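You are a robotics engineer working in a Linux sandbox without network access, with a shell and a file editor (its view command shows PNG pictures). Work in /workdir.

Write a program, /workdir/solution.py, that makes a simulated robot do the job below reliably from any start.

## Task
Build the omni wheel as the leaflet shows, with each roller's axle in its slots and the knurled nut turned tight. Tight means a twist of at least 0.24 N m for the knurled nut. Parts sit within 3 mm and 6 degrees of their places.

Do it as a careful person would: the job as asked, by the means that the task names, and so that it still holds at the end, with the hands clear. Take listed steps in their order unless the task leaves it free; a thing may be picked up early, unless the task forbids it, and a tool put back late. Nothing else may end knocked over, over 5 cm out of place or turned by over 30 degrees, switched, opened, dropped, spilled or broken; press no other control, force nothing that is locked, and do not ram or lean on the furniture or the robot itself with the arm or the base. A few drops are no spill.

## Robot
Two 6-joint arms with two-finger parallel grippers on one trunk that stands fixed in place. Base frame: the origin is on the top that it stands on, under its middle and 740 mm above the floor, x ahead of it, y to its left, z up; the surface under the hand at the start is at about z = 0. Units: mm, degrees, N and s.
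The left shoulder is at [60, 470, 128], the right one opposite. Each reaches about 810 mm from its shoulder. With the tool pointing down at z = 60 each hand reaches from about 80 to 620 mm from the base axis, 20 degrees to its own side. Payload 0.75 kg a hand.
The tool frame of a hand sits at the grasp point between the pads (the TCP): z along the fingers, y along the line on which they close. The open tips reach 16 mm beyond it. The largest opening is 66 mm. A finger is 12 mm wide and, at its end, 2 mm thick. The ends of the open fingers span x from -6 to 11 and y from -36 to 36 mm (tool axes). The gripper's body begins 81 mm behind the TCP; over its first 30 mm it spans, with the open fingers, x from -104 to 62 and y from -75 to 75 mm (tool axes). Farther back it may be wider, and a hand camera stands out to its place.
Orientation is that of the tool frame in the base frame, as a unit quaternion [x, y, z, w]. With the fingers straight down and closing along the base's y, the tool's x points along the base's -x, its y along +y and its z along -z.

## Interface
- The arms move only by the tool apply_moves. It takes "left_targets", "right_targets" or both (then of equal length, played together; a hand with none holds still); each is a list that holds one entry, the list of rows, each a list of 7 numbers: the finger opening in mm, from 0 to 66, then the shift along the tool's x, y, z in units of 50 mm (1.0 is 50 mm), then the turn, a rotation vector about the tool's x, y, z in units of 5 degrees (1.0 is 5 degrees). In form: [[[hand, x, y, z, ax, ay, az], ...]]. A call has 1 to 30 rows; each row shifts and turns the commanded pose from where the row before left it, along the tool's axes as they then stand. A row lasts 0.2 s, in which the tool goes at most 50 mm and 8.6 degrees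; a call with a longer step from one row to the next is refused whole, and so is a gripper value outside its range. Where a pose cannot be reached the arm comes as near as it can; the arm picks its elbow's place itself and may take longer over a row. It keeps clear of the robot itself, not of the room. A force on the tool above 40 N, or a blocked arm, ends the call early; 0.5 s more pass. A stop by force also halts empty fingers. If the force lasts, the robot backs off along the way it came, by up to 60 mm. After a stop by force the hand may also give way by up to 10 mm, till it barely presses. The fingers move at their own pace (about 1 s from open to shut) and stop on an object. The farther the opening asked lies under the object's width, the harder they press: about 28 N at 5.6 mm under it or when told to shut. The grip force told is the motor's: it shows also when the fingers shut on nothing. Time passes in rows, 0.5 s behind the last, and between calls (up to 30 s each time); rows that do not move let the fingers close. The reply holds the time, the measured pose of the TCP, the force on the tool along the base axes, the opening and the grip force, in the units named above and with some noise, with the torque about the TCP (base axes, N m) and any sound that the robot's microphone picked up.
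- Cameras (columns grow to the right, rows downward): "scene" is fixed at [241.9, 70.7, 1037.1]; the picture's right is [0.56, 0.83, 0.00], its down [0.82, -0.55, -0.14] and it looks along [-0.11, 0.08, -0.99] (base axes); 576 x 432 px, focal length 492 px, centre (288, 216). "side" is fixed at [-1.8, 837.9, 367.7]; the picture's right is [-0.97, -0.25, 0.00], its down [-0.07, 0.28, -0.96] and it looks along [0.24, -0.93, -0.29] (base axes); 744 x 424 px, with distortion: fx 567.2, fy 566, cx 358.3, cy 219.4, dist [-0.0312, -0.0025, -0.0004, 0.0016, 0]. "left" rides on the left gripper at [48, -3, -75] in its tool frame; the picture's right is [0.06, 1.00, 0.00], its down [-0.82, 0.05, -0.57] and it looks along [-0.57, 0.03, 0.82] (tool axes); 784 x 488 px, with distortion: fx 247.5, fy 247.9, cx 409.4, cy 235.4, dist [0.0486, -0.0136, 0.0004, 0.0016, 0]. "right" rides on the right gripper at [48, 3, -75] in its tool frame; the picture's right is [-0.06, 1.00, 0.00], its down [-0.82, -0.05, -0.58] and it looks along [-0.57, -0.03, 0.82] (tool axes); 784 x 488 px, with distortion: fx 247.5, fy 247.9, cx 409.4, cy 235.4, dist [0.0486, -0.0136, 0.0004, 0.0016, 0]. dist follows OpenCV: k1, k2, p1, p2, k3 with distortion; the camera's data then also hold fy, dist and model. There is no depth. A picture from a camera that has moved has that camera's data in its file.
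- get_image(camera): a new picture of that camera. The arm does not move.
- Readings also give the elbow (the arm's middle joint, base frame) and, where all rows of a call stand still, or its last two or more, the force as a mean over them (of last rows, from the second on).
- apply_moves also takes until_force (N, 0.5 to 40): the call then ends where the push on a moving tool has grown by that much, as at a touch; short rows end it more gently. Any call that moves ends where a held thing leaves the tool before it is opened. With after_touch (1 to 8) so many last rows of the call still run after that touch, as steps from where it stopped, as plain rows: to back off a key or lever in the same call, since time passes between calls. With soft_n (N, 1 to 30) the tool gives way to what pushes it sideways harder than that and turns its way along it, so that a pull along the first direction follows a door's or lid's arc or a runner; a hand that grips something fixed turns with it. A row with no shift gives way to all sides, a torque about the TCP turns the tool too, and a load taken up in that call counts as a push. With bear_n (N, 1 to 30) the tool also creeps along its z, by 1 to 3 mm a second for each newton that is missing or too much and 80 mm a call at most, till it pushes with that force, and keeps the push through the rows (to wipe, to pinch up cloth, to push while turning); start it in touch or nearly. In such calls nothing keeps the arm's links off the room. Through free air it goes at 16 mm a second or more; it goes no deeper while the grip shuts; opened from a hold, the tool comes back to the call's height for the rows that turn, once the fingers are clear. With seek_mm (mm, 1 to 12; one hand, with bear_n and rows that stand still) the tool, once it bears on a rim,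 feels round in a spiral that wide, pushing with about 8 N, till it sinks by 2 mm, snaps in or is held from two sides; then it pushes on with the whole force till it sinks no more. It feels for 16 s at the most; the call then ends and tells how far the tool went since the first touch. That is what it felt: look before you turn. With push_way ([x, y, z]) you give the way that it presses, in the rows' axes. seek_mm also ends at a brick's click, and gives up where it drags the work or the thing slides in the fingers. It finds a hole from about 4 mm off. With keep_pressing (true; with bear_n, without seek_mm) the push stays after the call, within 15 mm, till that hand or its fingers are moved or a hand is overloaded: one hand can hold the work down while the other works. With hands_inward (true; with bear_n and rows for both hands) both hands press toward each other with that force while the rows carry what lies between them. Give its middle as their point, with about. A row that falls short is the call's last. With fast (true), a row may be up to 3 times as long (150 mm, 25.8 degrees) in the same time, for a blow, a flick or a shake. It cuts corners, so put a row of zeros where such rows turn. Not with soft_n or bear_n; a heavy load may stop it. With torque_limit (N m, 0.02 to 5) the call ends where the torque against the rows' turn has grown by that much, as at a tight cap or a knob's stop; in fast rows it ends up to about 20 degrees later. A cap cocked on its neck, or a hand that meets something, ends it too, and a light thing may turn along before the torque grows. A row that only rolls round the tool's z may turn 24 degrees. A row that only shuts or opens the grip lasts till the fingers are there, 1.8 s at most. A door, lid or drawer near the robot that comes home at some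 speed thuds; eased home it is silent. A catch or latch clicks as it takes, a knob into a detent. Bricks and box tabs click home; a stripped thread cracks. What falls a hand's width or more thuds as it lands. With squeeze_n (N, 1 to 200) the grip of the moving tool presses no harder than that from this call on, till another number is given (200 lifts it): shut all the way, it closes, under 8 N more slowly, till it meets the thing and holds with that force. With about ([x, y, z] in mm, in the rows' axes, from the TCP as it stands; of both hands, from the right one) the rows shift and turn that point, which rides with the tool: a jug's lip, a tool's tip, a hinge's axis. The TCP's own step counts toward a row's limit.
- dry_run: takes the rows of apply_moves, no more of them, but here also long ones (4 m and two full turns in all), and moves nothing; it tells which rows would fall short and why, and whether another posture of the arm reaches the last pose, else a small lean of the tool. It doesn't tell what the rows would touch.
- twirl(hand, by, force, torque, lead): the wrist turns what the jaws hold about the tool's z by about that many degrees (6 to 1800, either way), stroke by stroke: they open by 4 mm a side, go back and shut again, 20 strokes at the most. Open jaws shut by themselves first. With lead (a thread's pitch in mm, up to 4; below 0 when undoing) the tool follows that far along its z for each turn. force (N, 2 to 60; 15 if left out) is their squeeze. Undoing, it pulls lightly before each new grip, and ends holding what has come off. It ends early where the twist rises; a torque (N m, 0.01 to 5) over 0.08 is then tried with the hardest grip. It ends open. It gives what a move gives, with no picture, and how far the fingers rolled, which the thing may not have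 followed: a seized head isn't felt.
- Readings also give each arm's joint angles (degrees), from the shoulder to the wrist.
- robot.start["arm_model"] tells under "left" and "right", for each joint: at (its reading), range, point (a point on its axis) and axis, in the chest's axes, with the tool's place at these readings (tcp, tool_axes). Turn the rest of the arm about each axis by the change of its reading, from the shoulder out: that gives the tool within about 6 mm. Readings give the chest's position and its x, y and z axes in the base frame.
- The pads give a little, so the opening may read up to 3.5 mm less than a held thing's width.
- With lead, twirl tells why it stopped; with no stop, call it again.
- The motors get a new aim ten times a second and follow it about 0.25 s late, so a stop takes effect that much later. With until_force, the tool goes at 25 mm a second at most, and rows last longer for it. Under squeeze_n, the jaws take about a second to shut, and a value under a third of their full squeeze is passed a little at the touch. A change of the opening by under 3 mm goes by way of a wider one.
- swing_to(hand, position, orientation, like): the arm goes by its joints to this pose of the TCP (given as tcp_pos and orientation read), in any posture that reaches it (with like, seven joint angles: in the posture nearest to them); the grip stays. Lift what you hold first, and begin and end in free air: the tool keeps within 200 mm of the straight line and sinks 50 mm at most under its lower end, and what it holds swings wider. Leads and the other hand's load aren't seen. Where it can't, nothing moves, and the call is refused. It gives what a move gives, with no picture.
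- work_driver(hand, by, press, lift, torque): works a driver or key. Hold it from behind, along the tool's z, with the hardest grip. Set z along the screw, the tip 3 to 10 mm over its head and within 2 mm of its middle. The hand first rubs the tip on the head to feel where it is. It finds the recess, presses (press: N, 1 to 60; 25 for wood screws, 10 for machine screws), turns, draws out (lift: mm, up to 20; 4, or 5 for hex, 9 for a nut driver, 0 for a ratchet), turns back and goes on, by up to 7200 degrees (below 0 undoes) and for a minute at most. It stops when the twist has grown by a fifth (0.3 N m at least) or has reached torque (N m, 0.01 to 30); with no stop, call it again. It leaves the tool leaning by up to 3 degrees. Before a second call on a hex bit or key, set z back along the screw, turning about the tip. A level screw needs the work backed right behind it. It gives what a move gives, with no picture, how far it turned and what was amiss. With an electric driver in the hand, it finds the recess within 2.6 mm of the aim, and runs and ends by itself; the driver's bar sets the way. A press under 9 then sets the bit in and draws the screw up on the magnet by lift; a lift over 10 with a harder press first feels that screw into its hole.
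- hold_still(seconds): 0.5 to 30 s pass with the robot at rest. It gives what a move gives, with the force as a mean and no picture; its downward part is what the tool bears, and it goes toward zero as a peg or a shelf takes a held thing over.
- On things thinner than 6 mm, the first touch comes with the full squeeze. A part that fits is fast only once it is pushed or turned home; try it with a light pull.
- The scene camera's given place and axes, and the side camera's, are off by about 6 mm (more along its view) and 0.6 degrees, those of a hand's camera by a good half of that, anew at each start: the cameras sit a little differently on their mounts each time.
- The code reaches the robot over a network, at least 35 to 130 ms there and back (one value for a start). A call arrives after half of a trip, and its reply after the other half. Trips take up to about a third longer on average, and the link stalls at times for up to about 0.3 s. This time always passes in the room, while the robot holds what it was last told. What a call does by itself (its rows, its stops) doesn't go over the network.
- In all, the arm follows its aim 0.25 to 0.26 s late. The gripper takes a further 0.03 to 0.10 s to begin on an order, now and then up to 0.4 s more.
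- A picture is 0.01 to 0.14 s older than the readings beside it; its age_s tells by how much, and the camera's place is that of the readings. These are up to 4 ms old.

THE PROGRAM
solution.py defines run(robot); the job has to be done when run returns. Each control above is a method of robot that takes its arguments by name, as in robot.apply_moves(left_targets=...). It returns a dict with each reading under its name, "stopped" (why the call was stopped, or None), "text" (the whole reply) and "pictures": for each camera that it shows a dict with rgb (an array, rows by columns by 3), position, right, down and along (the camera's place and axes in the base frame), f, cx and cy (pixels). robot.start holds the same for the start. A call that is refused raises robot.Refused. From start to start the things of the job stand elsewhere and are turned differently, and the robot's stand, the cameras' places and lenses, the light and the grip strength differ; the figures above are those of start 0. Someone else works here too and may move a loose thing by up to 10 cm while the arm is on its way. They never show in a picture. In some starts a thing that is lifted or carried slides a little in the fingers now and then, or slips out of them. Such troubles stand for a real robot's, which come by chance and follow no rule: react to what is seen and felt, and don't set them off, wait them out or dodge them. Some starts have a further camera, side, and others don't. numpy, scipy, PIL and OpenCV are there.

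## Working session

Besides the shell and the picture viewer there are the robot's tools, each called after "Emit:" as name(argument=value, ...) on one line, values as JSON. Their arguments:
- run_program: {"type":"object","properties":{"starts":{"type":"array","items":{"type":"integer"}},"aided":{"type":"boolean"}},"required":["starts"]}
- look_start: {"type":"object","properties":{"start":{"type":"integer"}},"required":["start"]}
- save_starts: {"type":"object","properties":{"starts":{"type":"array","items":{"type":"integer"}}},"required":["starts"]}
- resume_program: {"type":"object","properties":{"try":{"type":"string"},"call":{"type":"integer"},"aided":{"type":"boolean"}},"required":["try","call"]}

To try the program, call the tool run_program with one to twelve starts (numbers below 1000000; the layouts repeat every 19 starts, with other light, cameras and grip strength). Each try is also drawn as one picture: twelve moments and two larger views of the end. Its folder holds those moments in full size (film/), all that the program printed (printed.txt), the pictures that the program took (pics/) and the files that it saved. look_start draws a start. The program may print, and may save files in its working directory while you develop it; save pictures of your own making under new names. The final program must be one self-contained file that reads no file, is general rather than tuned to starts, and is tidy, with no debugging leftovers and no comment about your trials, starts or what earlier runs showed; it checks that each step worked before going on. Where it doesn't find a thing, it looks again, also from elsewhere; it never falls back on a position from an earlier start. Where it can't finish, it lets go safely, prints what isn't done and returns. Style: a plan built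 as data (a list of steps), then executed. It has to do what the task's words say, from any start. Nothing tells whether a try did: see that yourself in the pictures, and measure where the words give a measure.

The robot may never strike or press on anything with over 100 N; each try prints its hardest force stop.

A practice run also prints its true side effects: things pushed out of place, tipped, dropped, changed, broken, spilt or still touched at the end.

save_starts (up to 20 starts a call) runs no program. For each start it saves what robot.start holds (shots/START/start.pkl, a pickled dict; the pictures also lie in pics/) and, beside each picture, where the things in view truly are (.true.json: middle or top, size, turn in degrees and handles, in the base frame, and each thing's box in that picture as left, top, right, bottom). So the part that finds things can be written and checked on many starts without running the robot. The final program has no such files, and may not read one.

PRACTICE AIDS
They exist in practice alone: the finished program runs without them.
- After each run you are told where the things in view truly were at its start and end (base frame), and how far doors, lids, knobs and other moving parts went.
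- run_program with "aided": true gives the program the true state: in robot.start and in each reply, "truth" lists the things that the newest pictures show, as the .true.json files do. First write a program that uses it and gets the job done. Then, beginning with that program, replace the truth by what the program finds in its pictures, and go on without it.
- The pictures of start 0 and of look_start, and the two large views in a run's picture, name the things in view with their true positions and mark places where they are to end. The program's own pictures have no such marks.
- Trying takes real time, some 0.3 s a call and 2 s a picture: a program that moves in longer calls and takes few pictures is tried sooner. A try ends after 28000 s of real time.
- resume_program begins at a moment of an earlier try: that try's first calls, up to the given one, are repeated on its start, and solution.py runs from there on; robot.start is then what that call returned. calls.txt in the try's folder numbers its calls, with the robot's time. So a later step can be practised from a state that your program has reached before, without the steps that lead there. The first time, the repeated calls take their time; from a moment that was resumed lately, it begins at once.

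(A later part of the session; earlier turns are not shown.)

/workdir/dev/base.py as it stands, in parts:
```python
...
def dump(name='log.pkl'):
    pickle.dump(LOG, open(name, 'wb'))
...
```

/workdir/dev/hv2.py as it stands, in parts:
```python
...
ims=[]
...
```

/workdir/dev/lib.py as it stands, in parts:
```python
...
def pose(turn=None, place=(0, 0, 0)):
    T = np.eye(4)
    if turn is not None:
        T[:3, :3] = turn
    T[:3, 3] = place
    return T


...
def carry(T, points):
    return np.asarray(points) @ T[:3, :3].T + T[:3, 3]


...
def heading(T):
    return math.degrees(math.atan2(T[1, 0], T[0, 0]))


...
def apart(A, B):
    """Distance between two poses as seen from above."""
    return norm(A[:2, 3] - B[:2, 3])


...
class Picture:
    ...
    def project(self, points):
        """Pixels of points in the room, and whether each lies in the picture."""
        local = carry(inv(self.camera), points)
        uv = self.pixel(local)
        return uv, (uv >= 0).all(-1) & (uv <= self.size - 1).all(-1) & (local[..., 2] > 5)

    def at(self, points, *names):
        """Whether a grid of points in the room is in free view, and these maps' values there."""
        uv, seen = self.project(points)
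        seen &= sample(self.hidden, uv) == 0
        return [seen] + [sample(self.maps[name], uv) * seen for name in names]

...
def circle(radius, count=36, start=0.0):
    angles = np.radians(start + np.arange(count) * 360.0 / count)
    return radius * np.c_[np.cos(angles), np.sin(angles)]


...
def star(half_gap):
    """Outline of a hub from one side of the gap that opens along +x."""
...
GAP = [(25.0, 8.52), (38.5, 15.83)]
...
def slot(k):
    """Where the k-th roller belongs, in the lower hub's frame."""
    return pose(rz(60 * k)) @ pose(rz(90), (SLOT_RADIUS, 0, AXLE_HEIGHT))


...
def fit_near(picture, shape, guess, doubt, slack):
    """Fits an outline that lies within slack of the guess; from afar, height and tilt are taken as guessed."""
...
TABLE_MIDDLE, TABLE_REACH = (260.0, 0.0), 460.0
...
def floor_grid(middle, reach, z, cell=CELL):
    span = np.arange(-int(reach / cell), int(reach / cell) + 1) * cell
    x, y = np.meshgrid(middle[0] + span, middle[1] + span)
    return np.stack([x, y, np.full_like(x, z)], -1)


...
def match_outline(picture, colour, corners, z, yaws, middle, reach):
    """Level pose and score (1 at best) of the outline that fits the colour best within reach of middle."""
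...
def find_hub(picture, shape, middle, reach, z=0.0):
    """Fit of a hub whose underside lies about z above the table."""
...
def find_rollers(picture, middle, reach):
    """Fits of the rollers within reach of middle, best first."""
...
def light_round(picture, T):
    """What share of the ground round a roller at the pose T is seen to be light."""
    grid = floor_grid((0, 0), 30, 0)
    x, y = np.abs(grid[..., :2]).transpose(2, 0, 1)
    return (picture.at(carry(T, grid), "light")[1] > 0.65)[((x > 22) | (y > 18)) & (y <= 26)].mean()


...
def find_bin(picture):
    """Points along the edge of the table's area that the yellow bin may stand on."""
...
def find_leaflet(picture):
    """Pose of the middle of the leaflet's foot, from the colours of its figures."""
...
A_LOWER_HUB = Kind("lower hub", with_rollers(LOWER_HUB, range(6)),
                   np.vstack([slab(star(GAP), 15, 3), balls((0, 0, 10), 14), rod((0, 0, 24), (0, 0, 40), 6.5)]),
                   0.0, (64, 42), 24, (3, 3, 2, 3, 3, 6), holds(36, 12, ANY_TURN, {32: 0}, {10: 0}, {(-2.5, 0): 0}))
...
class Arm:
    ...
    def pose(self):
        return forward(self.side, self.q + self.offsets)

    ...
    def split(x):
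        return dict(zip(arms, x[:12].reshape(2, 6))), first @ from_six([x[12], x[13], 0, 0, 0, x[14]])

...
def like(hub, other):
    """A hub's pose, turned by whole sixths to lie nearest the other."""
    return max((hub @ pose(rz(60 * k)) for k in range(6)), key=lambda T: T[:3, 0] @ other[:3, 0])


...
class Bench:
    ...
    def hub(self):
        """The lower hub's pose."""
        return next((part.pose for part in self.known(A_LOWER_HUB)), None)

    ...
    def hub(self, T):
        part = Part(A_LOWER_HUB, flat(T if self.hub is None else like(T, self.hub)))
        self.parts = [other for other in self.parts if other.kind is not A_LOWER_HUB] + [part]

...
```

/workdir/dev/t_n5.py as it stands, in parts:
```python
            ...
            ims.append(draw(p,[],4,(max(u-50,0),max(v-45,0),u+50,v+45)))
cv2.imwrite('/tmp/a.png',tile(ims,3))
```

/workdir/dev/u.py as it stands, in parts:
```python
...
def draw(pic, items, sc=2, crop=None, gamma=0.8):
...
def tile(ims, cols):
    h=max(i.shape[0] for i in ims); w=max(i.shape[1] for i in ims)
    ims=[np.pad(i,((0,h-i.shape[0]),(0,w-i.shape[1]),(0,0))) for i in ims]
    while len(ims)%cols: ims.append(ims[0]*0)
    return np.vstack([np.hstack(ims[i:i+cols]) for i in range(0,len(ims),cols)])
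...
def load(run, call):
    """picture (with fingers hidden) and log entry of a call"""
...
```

```bash
cd /workdir; awk '$1>=160 && $1<=372' runs/035_start84/trace.txt | grep -v "nudge\|fit \|  move\|lower \|free_hands\|survey\|overlook\|set_grip" | cut -c1-210 | head -110
```

```text
163   298       descend ok
167   304       see_load (1.4 -0.0 8.4 h-179.9 t2.3) pitch 2.3
169   309     TEXT test drop roller at (265.0 -92.8 85.1 h-143.4 t0.6)
169   309     resume
170   310     !! move test drop
170   310   !! add_roller test drop
172   314 inspect
174   321     seat False [-0.8 -1.1 -0.8 -0.  -3.2  4.3] 5 0.09
174   321     seat True [ 0.4 -0.1  0.9  0.  -0.5  0.8] 27 0.56
174   321     seat True [-0.4 -0.4 -1.4  0.  -0.7  0.5] 40 0.73
174   321     seat True [-0.5 -0.6 -0.8  0.  -0.1  0.3] 61 0.87
174   321     seat False [-0.2  3.  -1.2 -0.   1.   2.3] 23 0.37
174   321     seat False [ 0.   0.6 -0.4  0.  -1.6 -0.7] 11 0.16
176   327     seat False [0. 0. 0. 0. 0. 0.] 0 0.00
176   327   = {1, 2, 3} False None
176   327 add_roller
176   327   take right roller@(85.9 -19.8 11.5 h86.2 t0.0)
176   327     approach right roller@(85.9 -19.8 11.5 h86.2 t0.0)
178   332         notice [roller@(86.8 -20.4 11.5 h85.9 t0.0)]
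178   332       = [roller@(86.8 -20.4 11.5 h85.9 t0.0) hold(8.1,(91.4 -17.8 19.9 h-151.1 t15.0),46,35)]
185   343       descend ok
189   348       see_load (2.3 0.0 11.6 h121.7 t15.5) pitch -8.8
189   348   lay_aside right [right]
189   348     put_down right (120.0 -20.0 11.5 h25.9 t0.0)
191   352         see_load (2.3 0.0 11.6 h121.7 t15.5) pitch -8.8
195   358         descend ok
198   365 add_roller
198   365   take right roller@(120.0 -20.0 11.5 h25.9 t0.0)
198   365     approach right roller@(120.0 -20.0 11.5 h25.9 t0.0)
200   368         notice [roller@(120.4 -22.0 11.5 h26.6 t0.0)]
200   368       = [roller@(120.4 -22.0 11.5 h26.6 t0.0) hold(0.1,(123.1 -20.7 19.5 h-153.4 t0.0),37,23)]
207   378       descend ok
211   384       see_load (1.7 -0.0 9.1 h179.8 t2.6) pitch 2.6
213   389     see_load (1.7 -0.0 9.0 h179.8 t2.7) pitch 2.7
215   391     see_load (1.7 -0.0 9.0 h179.8 t2.6) pitch 2.6
222   399     descend ok
226   404     seat True [ 0.7 -0.5 -0.3 -0.   0.3  0. ] 46 0.77
226   404 add_roller
226   404   take left roller@(364.8 271.1 11.5 h15.7 t0.0)
226   404     approach left roller@(364.8 271.1 11.5 h15.7 t0.0)
229   412         notice [roller@(361.6 269.4 11.5 h14.6 t0.0)]
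229   412       = [roller@(361.6 269.4 11.5 h14.6 t0.0) hold(0.1,(364.5 270.1 19.5 h-165.4 t0.0),37,23)]
236   422       descend ok
240   428       see_load (2.2 -0.0 8.0 h180.0 t0.8) pitch 0.3
240   428   lay_aside left [right]
240   428     put_down left (180.0 40.0 11.5 h14.7 t0.0)
242   432         see_load (2.2 -0.0 8.0 h180.0 t0.8) pitch 0.3
246   438         descend ok
249   443   take right roller@(180.0 40.0 11.5 h14.7 t0.0)
249   443     approach right roller@(180.0 40.0 11.5 h14.7 t0.0)
252   454       = [roller@(177.5 41.0 11.5 h14.5 t0.0) hold(0.2,(180.5 41.8 19.5 h-165.5 t0.0),37,23)]
260   466       descend ok
264   472       see_load (2.4 -0.0 9.9 h-179.8 t2.8) pitch -2.8
267   480     see_load (2.4 -0.1 9.8 h-179.9 t1.8) pitch -1.8
269   482     see_load (2.4 -0.1 12.5 h-179.9 t4.2) pitch -4.2
272   486     descend BLOCKED
275   490     see_load (2.3 -0.1 12.6 h-179.9 t3.5) pitch -3.5
277   492     see_load (2.4 -0.1 12.5 h-179.9 t3.7) pitch -3.7
279   494     see_load (2.1 0.0 12.8 h179.8 t0.2) pitch -0.2
282   498     descend BLOCKED
285   502     see_load (2.3 -0.1 12.6 h-180.0 t3.4) pitch -3.4
287   504     see_load (2.3 -0.1 12.6 h-180.0 t3.5) pitch -3.5
289   507     see_load (2.9 -0.3 12.0 h-179.3 t8.7) pitch -8.7
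292   511     see_load (2.4 -0.1 12.6 h-180.0 t3.7) pitch -3.7
294   513     see_load (2.3 -0.1 12.7 h180.0 t3.5) pitch -3.5
296   515     see_load (2.3 -0.0 12.6 h179.8 t1.6) pitch -1.6
299   519     descend BLOCKED
302   523     see_load (2.4 -0.1 12.7 h180.0 t3.7) pitch -3.7
304   525     see_load (2.4 -0.1 12.6 h-180.0 t4.0) pitch -4.0
306   528     see_load (3.1 -0.0 11.3 h178.9 t3.6) pitch 3.6
309   532     see_load (2.4 -0.1 12.5 h180.0 t2.7) pitch -2.7
309   532   !! add_roller the roller's axle does not go into its slots
312   536     see_load (2.3 -0.0 12.8 h-179.8 t3.6) pitch -3.5
314   542   lay_aside right [left right]
314   542     put_down right (340.0 -320.0 11.5 h-90.1 t0.0)
316   548         see_load (2.3 -0.1 12.7 h-179.9 t3.9) pitch -3.8
320   554         descend ok
325   565 inspect
327   571     seat False [0. 0. 0. 0. 0. 0.] 0 0.00
327   571     seat True [ 0.2  0.4  0.5  0.  -0.2  0.2] 26 0.57
327   571     seat True [-0.4 -0.2 -1.  -0.   2.1 -1.4] 42 0.78
327   571     seat True [ 0.6 -0.7 -0.9  0.   1.5 -0.4] 60 0.88
327   571     seat False [-0.4  2.1 -2.2  0.   1.  -0.1] 22 0.42
327   571     seat True [-0.1 -0.7 -1.1 -0.   1.3 -0.6] 53 0.74
329   577     seat False [-1.1 -0.5 -3.   0.  -0.2 -1.3] 7 0.13
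332   586     seat False [ 0.3  1.1 -2.2  0.   0.8 -0.8] 7 0.13
332   586   = {1, 2, 3, 5} False None
332   586 add_roller
332   586   take right roller@(225.8 -90.3 12.0 h-31.8 t0.0)
332   586     approach right roller@(225.8 -90.3 12.0 h-31.8 t0.0)
337   600       = [roller@(233.5 -79.9 11.5 h-97.1 t0.0) hold(12.6,(233.8 -76.9 23.5 h-97.1 t0.0),27,23)]
345   614       descend BLOCKED
345   614     !! take the fingers do not get down to the roller
345   614   !! add_roller the fingers do not get down to the roller
349   623 inspect
351   629     seat False [-0.1  1.3 -3.   0.  -5.  -0.5] 5 0.09
351   629     seat False [ 0.1  2.8  4.3  0.   0.9 -0.7] 34 0.69
351   629     seat True [ 0.6  0.3 -0.1 -0.   0.2  0. ] 36 0.67
351   629     seat True [ 0.7 -0.6 -0.5 -0.   1.2 -0.2] 54 0.76
351   629     seat False [-0.2  1.9 -0.5  0.   1.7  2.6] 21 0.43
351   629     seat True [-0.2 -0.7 -0.8  0.  -0.2  0.1] 54 0.74
353   635     seat False [-0.8  2.1 -3.2 -0.  -3.4  0.9] 13 0.25
356   644     seat False [ 0.3  3.2 -1.5  0.  -0.5 -0.5] 13 0.25
356   644   = {1, 2, 3, 5} False None
356   644 add_roller
356   644   take right roller@(226.6 -88.0 12.0 h-32.0 t0.0)
356   644     approach right roller@(226.6 -88.0 12.0 h-32.0 t0.0)
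361   659       = [roller@(232.5 -79.5 11.5 h-87.7 t0.0) hold(10.6,(232.4 -76.5 23.5 h-87.7 t0.0),27,23)]
369   673       descend BLOCKED
369   673     !! take the fingers do not get down to the roller
```

View /workdir/runs/035_start84/film.png

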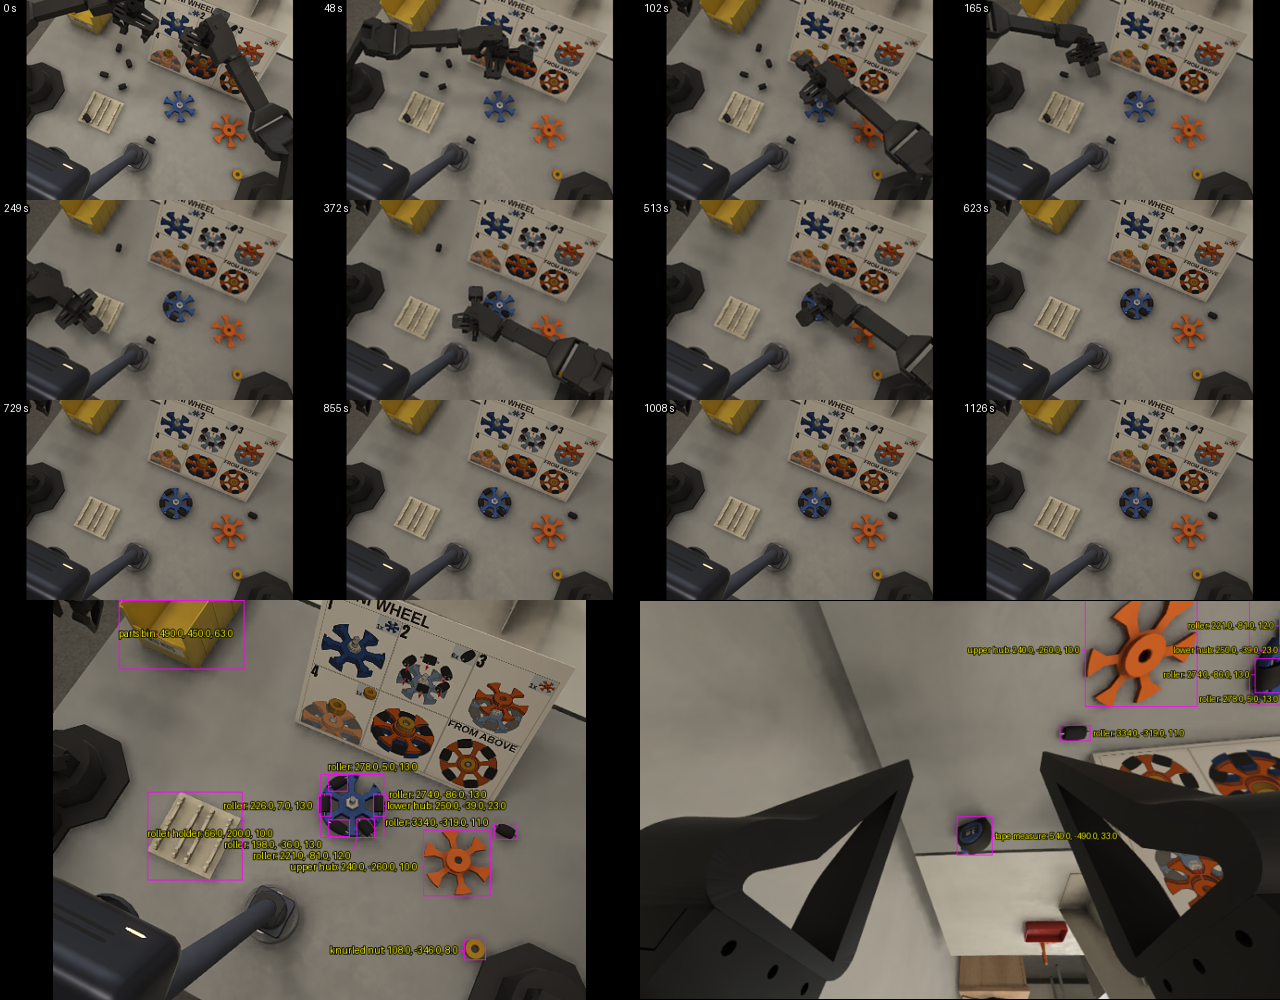

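```bash
cd /workdir/dev; cat > t_v.py <<'E'
from u import *
run=sys.argv[1]; name=sys.argv[2]; half=int(sys.argv[3]); sc=int(sys.argv[4]); cols=int(sys.argv[5]); ims=[]
for c in map(int,sys.argv[6:]):
    p,e=load(run,c)
    if ',' in name: at=np.array(eval(name),float)
    else: at=np.array([t for t in e[6] if t['name']==name][0]['centre'],float)
    uv,_=p.project(at); u,v=uv.astype(int)
    im=draw(p,[],sc,(max(u-half,0),max(v-half,0),u+half,v+half),0.6).copy()
    cv2.putText(im,str(c),(4,16),0,.55,(255,255,255),1); ims.append(im)
cv2.imwrite('/tmp/a.png',tile(ims,cols))
E
python3 t_v.py 035_start84 250,-50,10 130 2 3 174 269 275 327 337 451; cd ..; awk '$1>=265 && $1<=283' runs/035_start84/trace.txt | cut -c1-150; python3 - <<'E'
import pickle
L=pickle.load(open('/workdir/runs/035_start84/log.pkl','rb'))
for e in L:
    if e[0] in (174,269,327,451): print(e[0],[(t['centre'],t['yaw'],t['tilt']) for t in e[6] if t['name'] in('roller','lower hub')])
E
```

```text
266   480     move right to (222.3 -102.2 76.8 h-28.5 t2.8) miss [-0.1  0.3  0.5] roll -86
267   480     see_load (2.4 -0.1 9.8 h-179.9 t1.8) pitch -1.8
267   480     fit blue fit((249.0 -57.4 0.1 h1.3 t0.4),263,0.75)
268   482     lower h30.0 miss [ 0.7  0.2 -0.4  0.2  0.9 -0.5] F[1.6 2.1 2.8]
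269   482     see_load (2.4 -0.1 12.5 h-179.9 t4.2) pitch -4.2
269   482     fit blue fit((248.9 -57.8 0.4 h1.3 t0.5),279,0.79)
270   483       nudge h24.0 miss [ 0.3 -0.8  1.1  0.5 -1.6  0. ] F[2.3 6.4 7.5]
271   485       nudge h19.0 miss [ 0.2 -0.5 -3.3  0.6 -1.6 -0. ] F[0.9 0.3 7.8]
272   486       nudge h15.0 miss [ 0.2 -1.2 -6.1  1.  -1.6  0.1] F[-1.4 -2.  22. ]
272   486     descend BLOCKED
275   490     see_load (2.3 -0.1 12.6 h-179.9 t3.5) pitch -3.5
276   492     move right to (221.2 -102.0 79.4 h-28.6 t3.5) miss [-1.   1.5  2.4] roll -85
277   492     see_load (2.4 -0.1 12.5 h-179.9 t3.7) pitch -3.7
277   492     fit blue fit((249.5 -54.0 -0.0 h0.1 t0.3),259,0.73)
278   494     lower h30.0 miss [-1.2 -0.   0.5  1.2 -0.6 -0.4] F[1.7 1.4 3.7]
279   494     see_load (2.1 0.0 12.8 h179.8 t0.2) pitch -0.2
279   494     fit blue fit((249.4 -54.2 0.3 h0.1 t0.4),293,0.82)
280   496       nudge h24.0 miss [-0.4  0.2 -0.3  1.2  2.8 -0.4] F[0.1 2.3 4.3]
281   497       nudge h19.0 miss [ 0.5 -0.9 -2.9  1.6  2.9  0.1] F[ 1.1  1.5 11.2]
282   498       nudge h15.0 miss [-0.4 -1.4 -5.8  2.   2.8 -0.2] F[-0.5  0.9 17.2]
282   498     descend BLOCKED
174 [([243.0, -57.0, 23.0], 1.0, 0), ([80.0, -20.0, 12.0], -94.0, 0), ([356.0, 270.0, 12.0], -165.0, 0), ([191.0, -58.0, 13.0], -88.0, 0), ([216.0, -13.0, 13.0], 31.0, 60), ([223.0, -90.0, 17.0], -91.0, 63), ([268.0, -11.0, 13.0], -29.0, 0)]
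269 [([243.0, -57.0, 23.0], 1.0, 0), ([271.0, -102.0, 13.0], -149.0, 30), ([219.0, -103.0, 40.0], -28.0, 15), ([191.0, -58.0, 13.0], -88.0, 0), ([216.0, -13.0, 13.0], 31.0, 60), ([223.0, -90.0, 17.0], -91.0, 63), ([268.0, -11.0, 13.0], -29.0, 0)]
327 [([247.0, -46.0, 23.0], -2.0, 0), ([272.0, -92.0, 13.0], -152.0, 30), ([334.0, -319.0, 11.0], 90.0, 15), ([195.0, -45.0, 13.0], -92.0, 0), ([222.0, -1.0, 13.0], 28.0, 60), ([226.0, -80.0, 16.0], -91.0, 56), ([274.0, -2.0, 13.0], -32.0, 0)]
451 [([249.0, -34.0, 23.0], -1.0, 0), ([274.0, -80.0, 13.0], -151.0, 30), ([334.0, -319.0, 11.0], 90.0, 15), ([196.0, -34.0, 13.0], -91.0, 0), ([223.0, 11.0, 13.0], 29.0, 60), ([224.0, -74.0, 11.0], -113.0, 75), ([275.0, 10.0, 13.0], -31.0, 0)]
```

View /tmp/a.png

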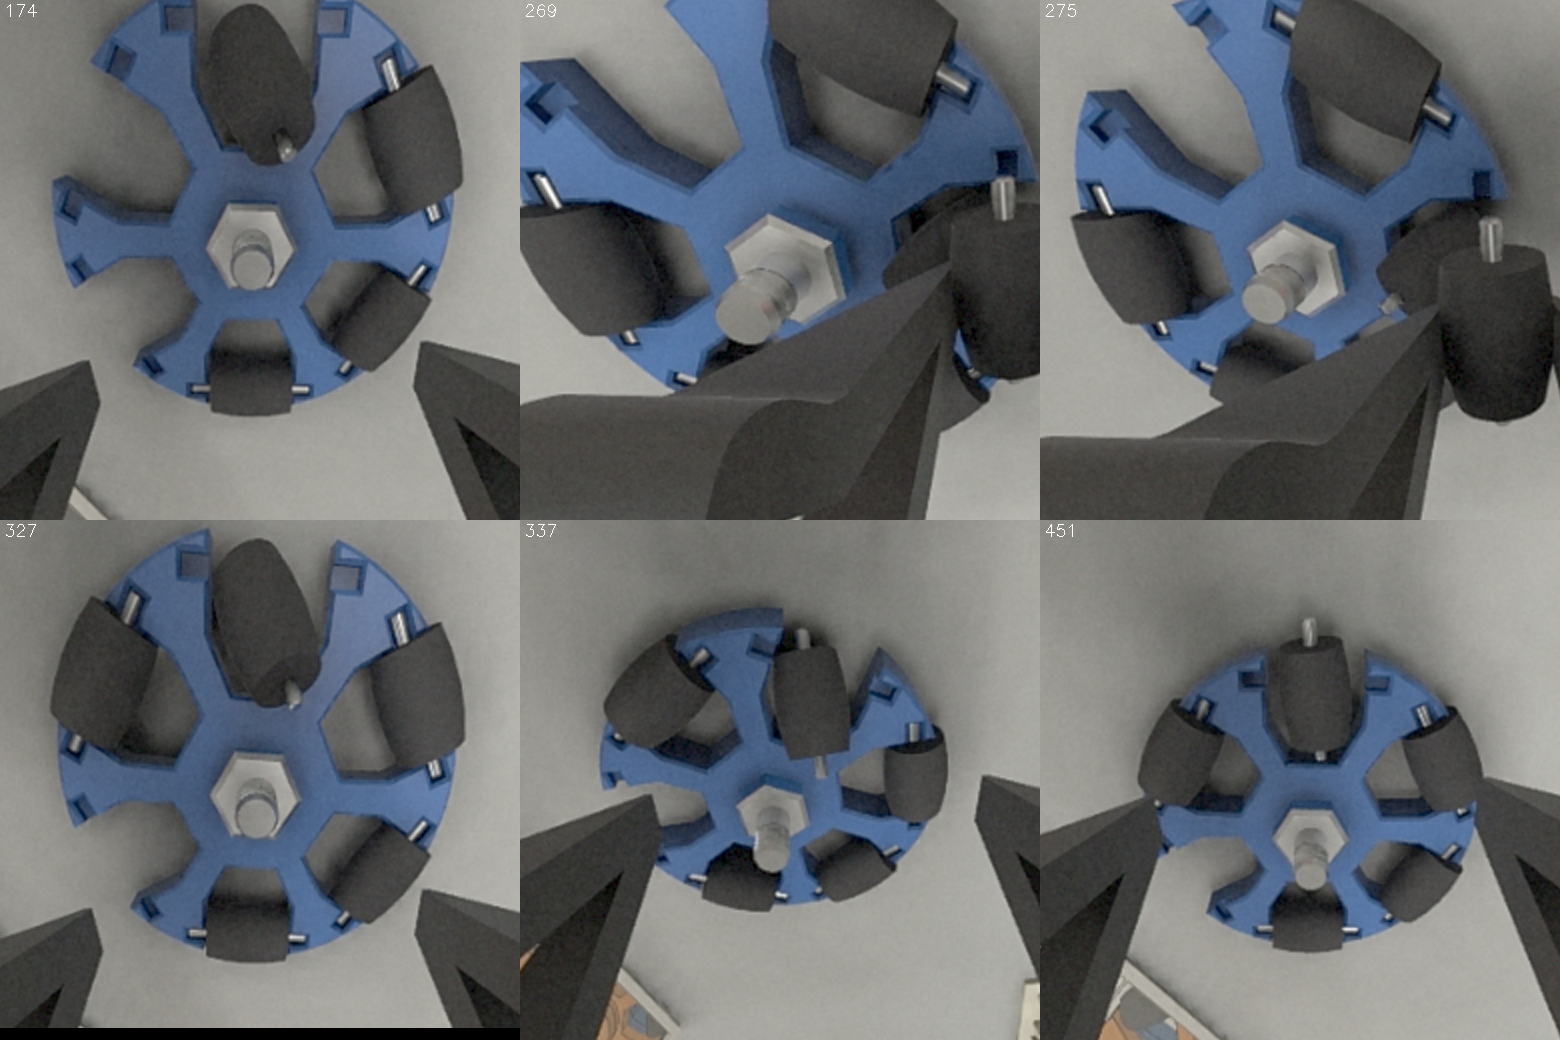

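```bash
cd /workdir/dev; cat > t_e.py <<'E'
from u import *
for c in (174,176,327,329,332,451):
    p,e=load('035_start84',c); hub=e[7]['hub']
    f=find_hub(p,A_LOWER_HUB.shape,hub[:2,3],40); H=like(f.pose,hub); out=[]
    for k in range(6):
        seen,light,black=p.at(carry(H@slot(k),floor_grid((0,0),10,0)[2:-2]),'light','black')
        out.append('%.2f/%.2f/%.2f'%(seen.mean(),light[seen].mean() if seen.any() else 0,black[seen].mean() if seen.any() else 0))
    print(c,out,[(r.pose[:3,3].round(),round(r.share,2)) for r in find_rollers(p,hub[:2,3],100) if min(apart(r.pose,H@slot(k)) for k in (0,4))<25])
E
python3 t_e.py;  python3 t_v.py 035_start84 230,-70,10 130 2 3 176 329 332; awk '$1>=447 && $1<=452' ../runs/035_start84/trace.txt | cut -c1-250
```

```text
174 ['1.00/0.58/0.46', '1.00/0.18/1.00', '1.00/0.20/1.00', '1.00/0.25/1.00', '1.00/0.35/0.79', '1.00/0.47/0.90'] []
176 ['1.00/0.77/0.02', '1.00/0.27/1.00', '0.86/0.30/1.00', '1.00/0.29/1.00', '1.00/0.41/0.70', '1.00/0.59/0.46'] []
327 ['1.00/0.58/0.46', '1.00/0.18/1.00', '1.00/0.21/1.00', '1.00/0.25/1.00', '1.00/0.32/0.83', '1.00/0.15/1.00'] [(array([233., -80.,  16.]), 0.5)]
329 ['1.00/0.74/0.05', '1.00/0.28/1.00', '0.94/0.30/1.00', '1.00/0.29/1.00', '1.00/0.35/0.77', '1.00/0.18/1.00'] [(array([232., -82.,  10.]), 0.56)]
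332 ['0.88/0.78/0.02', '1.00/0.23/1.00', '1.00/0.22/1.00', '1.00/0.22/1.00', '1.00/0.24/0.97', '1.00/0.23/1.00'] []
451 ['1.00/0.71/0.11', '1.00/0.19/1.00', '1.00/0.23/1.00', '1.00/0.24/1.00', '1.00/0.19/1.00', '1.00/0.17/1.00'] []
448   876     move right to (239.5 -37.0 105.0 h5.9 t0.0) miss [ 0.7  0.4 -6.3] roll -118
449   876     fit blue fit((254.4 -34.6 -0.1 h-0.8 t0.6),255,0.65)
449   876     seat False [ 0.8 -0.4  1.   0.   2.   3.8] 14 0.26
449   876       fit blue fit((254.4 -34.6 -0.1 h-0.8 t0.5),252,0.65)
449   876     notice [roller@(230.9 -74.5 11.5 h65.0 t0.0) lower hub@(254.4 -34.6 0.0 h-0.8 t0.0)]
449   876   = {1, 2, 3, 5} False None
449   876 add_roller
449   876   take right roller@(230.9 -74.5 11.5 h65.0 t0.0)
449   876     approach right roller@(230.9 -74.5 11.5 h65.0 t0.0)
450   884         move right to (231.2 -71.4 91.5 h-115.0 t0.0) miss [-0.9 -1.1 -8.7] roll 2
451   884           fit blue fit((255.1 -34.6 0.0 h-0.9 t0.7),141,0.76)
451   884         notice [lower hub@(255.1 -34.6 0.0 h-0.9 t0.0)]
451   884       !! approach the roller is not where it was
451   884     !! take the roller is not where it was
451   884   !! add_roller the roller is not where it was
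451   884 free_hands
451   884 survey
451   884   search lower hub
452   889         move right to (270.0 -470.0 250.0 h180.0 t0.0) miss [ 6.5 -2.9 -3. ] roll -0
```

View /tmp/a.png

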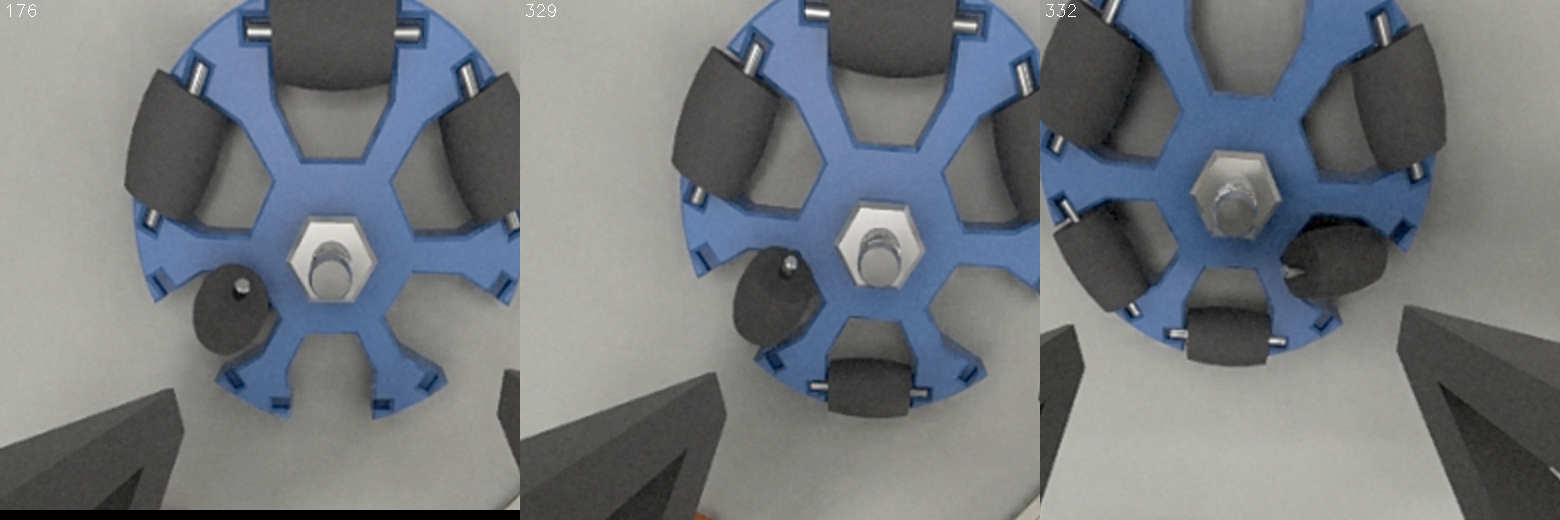

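```bash
cd /workdir; awk '$1>=220 && $1<=420' runs/035_start85/trace.txt | grep -v "nudge\|fit \|  move\|lower h\|free_hands\|survey\|overlook\|set_grip\|seat \|see_load\|descend\|put_down" | cut -c1-230 | sed 's/ t0.0)/)/g' | head -70
```

```text
221   366   lay_aside left [left right]
223   368         TEXT test drop roller at (388.2 349.9 91.7 h-119.2 t1.4)
223   368         resume
224   369         !! move test drop
224   369     !! lay_aside test drop
224   369   !! add_roller test drop
226   373         notice [upper hub@(222.8 -207.4 0.0 h3.4) nut@(411.6 -143.8 0.0 h-0.0)]
228   376       notice [holder@(258.0 280.6 0.0 h-0.3) roller@(315.4 472.5 11.5 h115.1) roller@(314.0 185.3 19.5 h-6.0 t3.1)]
230   379 inspect
232   382   = {0, 1, 2} False None
232   382 add_roller
232   382   take left roller@(315.4 472.5 11.5 h115.1)
232   382     approach left roller@(315.4 472.5 11.5 h115.1)
235   392         notice [roller@(314.9 472.0 11.5 h115.7)]
235   392       = [roller@(314.9 472.0 11.5 h115.7) hold(0.2,(316.2 469.3 19.5 h115.7),37,23)]
262   430 add_roller
262   430   !! add_roller no roller is within reach
265   439         notice [upper hub@(222.7 -207.5 0.0 h3.5) nut@(411.6 -143.7 0.0 h-0.0)]
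267   442       notice [holder@(257.9 279.9 0.0 h-0.4)]
269   445       notice [holder@(257.7 281.5 0.0 h-0.2)]
271   448 inspect
273   452   = {0, 1, 2, 3} False None
273   452 add_roller
273   452   take left roller@(-0.9 225.9 11.5 h138.1)
273   452     approach left roller@(-0.9 225.9 11.5 h138.1)
275   456         notice [roller@(-0.8 226.8 11.5 h138.0)]
275   456       = [roller@(-0.8 226.8 11.5 h138.0) hold(0.2,(1.4 224.8 19.5 h138.0),37,23)]
301   493 add_roller
301   493   search roller
304   502         notice [upper hub@(222.7 -207.5 0.0 h3.4) nut@(411.6 -143.7 0.0 h-0.0)]
306   506       notice [holder@(258.1 280.4 0.0 h-0.3)]
308   509       notice [holder@(257.4 281.6 0.0 h-0.3)]
312   514       notice []
315   523       notice [upper hub@(204.2 -197.8 0.0 h3.2)]
317   526       notice [upper hub@(203.4 -197.0 0.0 h3.2) nut@(392.5 -135.2 0.0 h-0.0)]
321   531       notice []
324   541       notice []
331   557       notice [nut@(393.1 -137.0 0.0 h-0.0)]
338   575       notice [holder@(256.4 278.8 0.0 h-0.3)]
340   578       notice [holder@(256.5 280.1 0.0 h-0.3)]
342   581       notice [holder@(256.1 280.0 0.0 h0.1)]
344   583       notice []
348   600       notice []
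350   602       notice [upper hub@(201.7 -196.4 0.0 h3.1)]
352   605       notice [upper hub@(201.2 -197.1 0.0 h3.1) nut@(389.6 -134.9 0.0 h-0.0)]
354   607       notice []
354   607     !! search no roller is to be seen
354   607   !! add_roller no roller is to be seen
356   614         notice [upper hub@(222.7 -207.5 0.0 h3.5) nut@(411.6 -143.8 0.0 h-0.0)]
358   617       notice [holder@(258.3 280.7 0.0 h-0.3) roller@(315.1 175.7 11.5 h-7.0)]
360   620       notice [holder@(257.4 281.3 0.0 h-0.3) roller@(314.3 175.6 11.5 h-9.2)]
362   623 inspect
364   627   = {0, 1, 2, 3, 5} False None
364   627 add_roller
364   627   !! add_roller no roller is within reach
367   636         notice [upper hub@(222.7 -207.4 0.0 h3.4)]
369   640       notice [holder@(258.1 280.2 0.0 h-0.2)]
371   643       notice [holder@(256.9 281.5 0.0 h-0.4)]
373   646 inspect
375   650   = {0, 1, 2, 3, 5} False None
375   650 add_roller
375   650   take right roller@(15.7 -56.8 11.5 h82.9)
375   650     approach right roller@(15.7 -56.8 11.5 h82.9)
380   672         notice []
380   672       !! approach the roller is not where it was
380   672     !! take the roller is not where it was
380   672   !! add_roller the roller is not where it was
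385   687         notice [upper hub@(222.7 -207.4 0.0 h3.5) nut@(411.5 -143.8 0.0 h-0.0)]
387   691       notice [holder@(258.0 280.7 0.0 h-0.3)]
389   694       notice [holder@(257.7 281.5 0.0 h-0.3)]
```

View /workdir/runs/035_start85/film.png

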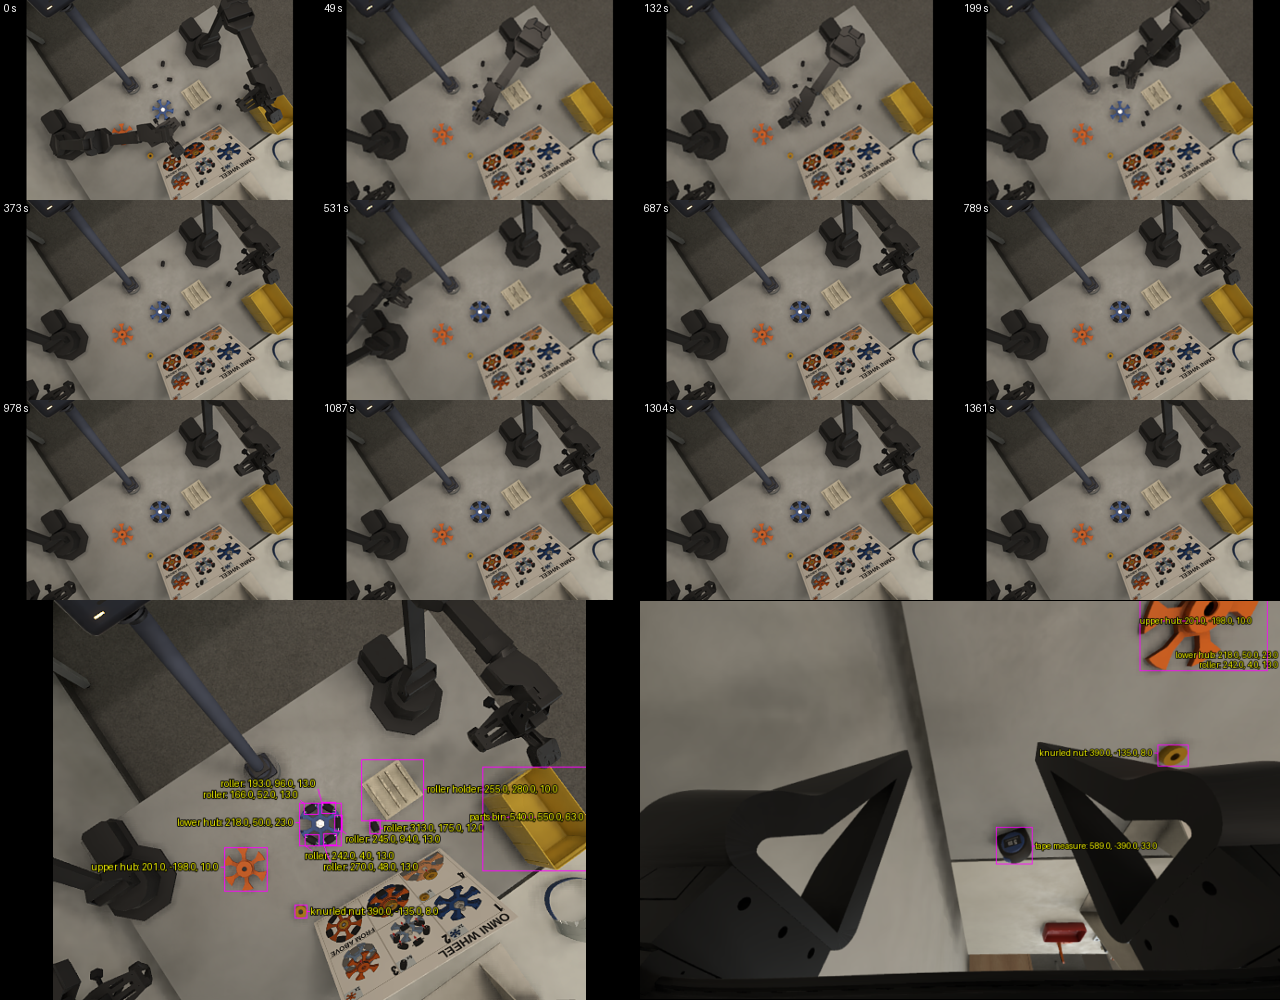

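```bash
cd /workdir; awk '$1<=75' runs/035_start85/trace.txt | grep "overlook\|notice\|scene\|move_hub\|put_down\|take" | cut -c1-330 | sed 's/ t0.0)/)/g' | head -30; grep overlook runs/035_start85/trace.txt | cut -c12-100 | sort | uniq -c | sort -rn | head -5; cd dev; cat > t_f.py <<'E'
from u import *
L=pickle.load(open('/workdir/runs/035_start85/log.pkl','rb'))
c=[e[0] for e in L if e[1]=='scene' and e[0]>=356][0]
p,e=load('035_start85',c)
print(c,[(t['name'],t['centre'],t['yaw']) for t in e[6] if t['name'] in ('leaflet','parts bin','lower hub')], {t['name'] for t in e[6]})
B=find_bin(p); lf=find_leaflet(p); print(lf[:3,3],heading(lf))
im=draw(p,[],2)
for b in B:
    u=p.project(np.r_[b,0])[0]*2; cv2.circle(im,(int(u[0]),int(u[1])),3,(0,0,255),-1)
for r in find_rollers(p,TABLE_MIDDLE,TABLE_REACH): print(r.pose[:3,3],r.count,round(r.share,2),light_round(p,r.pose))
g,s=match_outline(p,'blue',star(GAP),10,range(0,60,4),TABLE_MIDDLE,TABLE_REACH); print(g[:3,3],s)
f=fit_near(p,A_LOWER_HUB.shape,g,(15,15,15,6,6,6),9); print(f.count,f.share)
m=np.dstack([p.maps[k] for k in('blue','cream','black')])*255
cv2.imwrite('/tmp/a.png',np.hstack([im,cv2.resize(m.astype(np.uint8),None,fx=2,fy=2)[:,300:900]]))
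E
python3 t_f.py
```

```text
  7    13         notice [upper hub@(212.4 -210.7 0.0 h3.5) nut@(401.2 -147.1 0.0 h-0.0)]
  7    13       overlook leaflet (466.0 76.0 0.0 h-3.0) bin [-400. -584.]
  9    16       notice [holder@(250.1 270.8 3.9 h-0.1 t1.1) roller@(308.2 161.3 11.5 h-9.6) roller@(385.8 337.3 11.5 h121.2)]
 11    19       notice [holder@(246.8 278.0 0.0 h-0.2) roller@(337.9 120.9 11.5 h-20.3) roller@(303.8 173.1 11.5 h-8.8) roller@(85.4 200.6 15.7 h49.0 t0.3) lower hub@(207.7 68.8 0.0 h17.5)]
 45    90         notice [upper hub@(222.7 -207.3 0.0 h3.5)]
 45    90       overlook leaflet (476.0 80.0 0.0 h-3.0) bin [-400. -590.]
 47    94       notice [holder@(258.3 280.6 0.0 h-0.4) roller@(314.7 175.4 11.5 h-9.1) roller@(392.9 345.6 11.5 h120.9)]
 49    98       notice [holder@(257.1 281.3 0.0 h-0.3) roller@(348.5 122.9 11.5 h158.8) roller@(96.4 204.8 11.5 h48.8) roller@(313.9 175.7 11.5 h169.7) lower hub@(217.6 71.7 0.0 h17.3)]
 49    98   = [ 0.9 -0.2  0.5 -1.8 -1.6  0.7] [-0.1  0.5 -0.6 -0.1  0.4 -3.7] scene [10.3  3.4  0. ]
 51   101     notice [roller@(349.5 122.6 11.5 h-20.2) roller@(314.7 174.0 11.5 h3.0) lower hub@(218.4 72.2 0.0 h17.4)]
 51   101 move_hub
 51   101   take left lower hub@(218.4 72.2 0.0 h17.4) 32
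 53   105         notice [roller@(349.5 122.6 11.5 h159.8) roller@(309.7 172.5 18.0 h0.7 t6.0) lower hub@(218.3 72.2 0.0 h17.5)]
 64   119   put_down left (218.4 52.2 0.0 h-2.6) 32
 75   135     notice [roller@(349.6 122.6 11.5 h160.4) lower hub@(218.8 52.7 0.0 h-2.5)]
 75   135   take left roller@(96.4 204.8 11.5 h48.8)
     12      overlook leaflet (476.0 80.0 0.0 h-3.0 t0.0) bin [-400. -334.]
      2      overlook leaflet (476.0 80.0 0.0 h-3.0 t0.0) bin [-400. -660.]
      1      overlook leaflet (478.0 80.0 0.0 h-4.5 t0.0) bin [216. 206.]
      1      overlook leaflet (476.0 80.0 0.0 h-3.0 t0.0) bin [214. 150.]
      1      overlook leaflet (476.0 80.0 0.0 h-3.0 t0.0) bin [-400. -634.]
356 [('lower hub', [218.0, 50.0, 23.0], -122.0), ('parts bin', [540.0, 550.0, 63.0], -90.0)] {'upper hub', 'roller', 'parts bin', 'roller holder', 'lower hub', 'tape measure', 'knurled nut'}
[466.  76.   0.] -3.0000000000000004
[ 678. -398.    0.] 2.1872334715138796e-07
0 0.0
```

View /tmp/a.png

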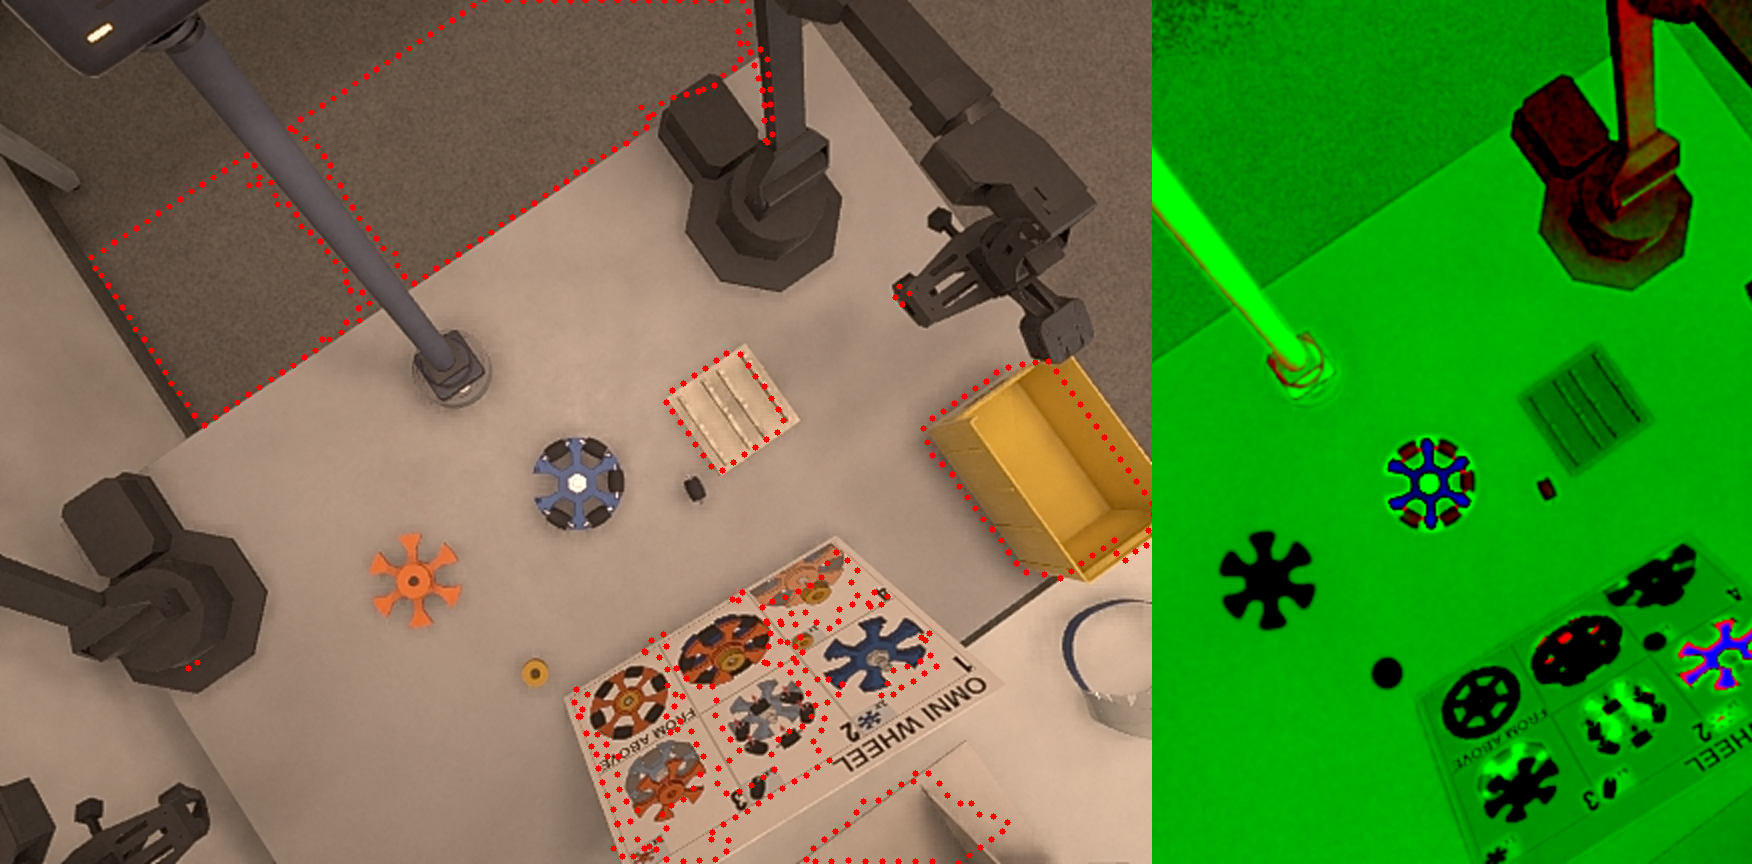

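```bash
cd /workdir/dev; ls ../shots | wc -l; cat > t_wb.py <<'E'
from u import *
import collections
def bal(rgb,th):
    smooth=cv2.GaussianBlur(rgb.astype(np.float32),(0,0),.7); px=smooth[::4,::4].reshape(-1,3); level=px.mean(1)
    g=(level>.55*np.percentile(level,90))&(np.ptp(px,axis=1)<th*level)
    return np.median(px[g] if g.any() else px+1,0), g.mean()
rows=[]
for d in sorted(glob.glob('/workdir/runs/0[23]*')+glob.glob('/workdir/shots/*')):
    for cam in ('scene','left','right'):
        F=sorted(glob.glob(f'{d}/pics/*_{cam}.png'))
        for f in F[::max(1,len(F)//12)]:
            rgb=np.array(Image.open(f).convert('RGB'))
            rows.append((d.split('/')[-1],cam,f,[bal(rgb,t) for t in (.3,.45,.6,.8)]))
pickle.dump(rows,open('/tmp/wb.pkl','wb'))
print(len(rows))
ch=lambda b:np.log(b[0]/b[2])
by=collections.defaultdict(list)
for d,cam,f,B in rows: by[d.split('start')[-1],cam].append([ch(b[0]) for b in B])
for cam in ('scene','left','right'):
    m=np.array([np.median(v,0)[2] for k,v in by.items() if k[1]==cam]); print(cam,len(m),np.sort(m)[[0,1,2,len(m)//2,-5,-4,-3,-2,-1]])
for j,t in enumerate((.3,.45,.6,.8)):
    e=np.concatenate([np.abs(np.array(v)[:,j]-np.median(v,0)[2]) for v in by.values()]); print(t,np.percentile(e,(50,90,99,99.8,100)),(e>.08).sum())
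E
time python3 t_wb.py
```

```text
39
1982
scene 88 [-0.06  0.02  0.03  0.16  0.25  0.26  0.27  0.28  0.41]
left 88 [-0.08 -0.02 -0.02  0.14  0.27  0.27  0.27  0.27  0.28]
right 88 [-0.01  0.01  0.03  0.15  0.25  0.25  0.26  0.28  0.28]
0.3 [0.   0.01 0.02 0.44 0.45] 15
0.45 [0.   0.01 0.02 0.03 0.04] 0
0.6 [0.   0.01 0.02 0.03 0.03] 0
0.8 [0.   0.01 0.02 0.03 0.03] 0
real	1m21.138s
user	1m9.158s
sys	0m10.795s
```

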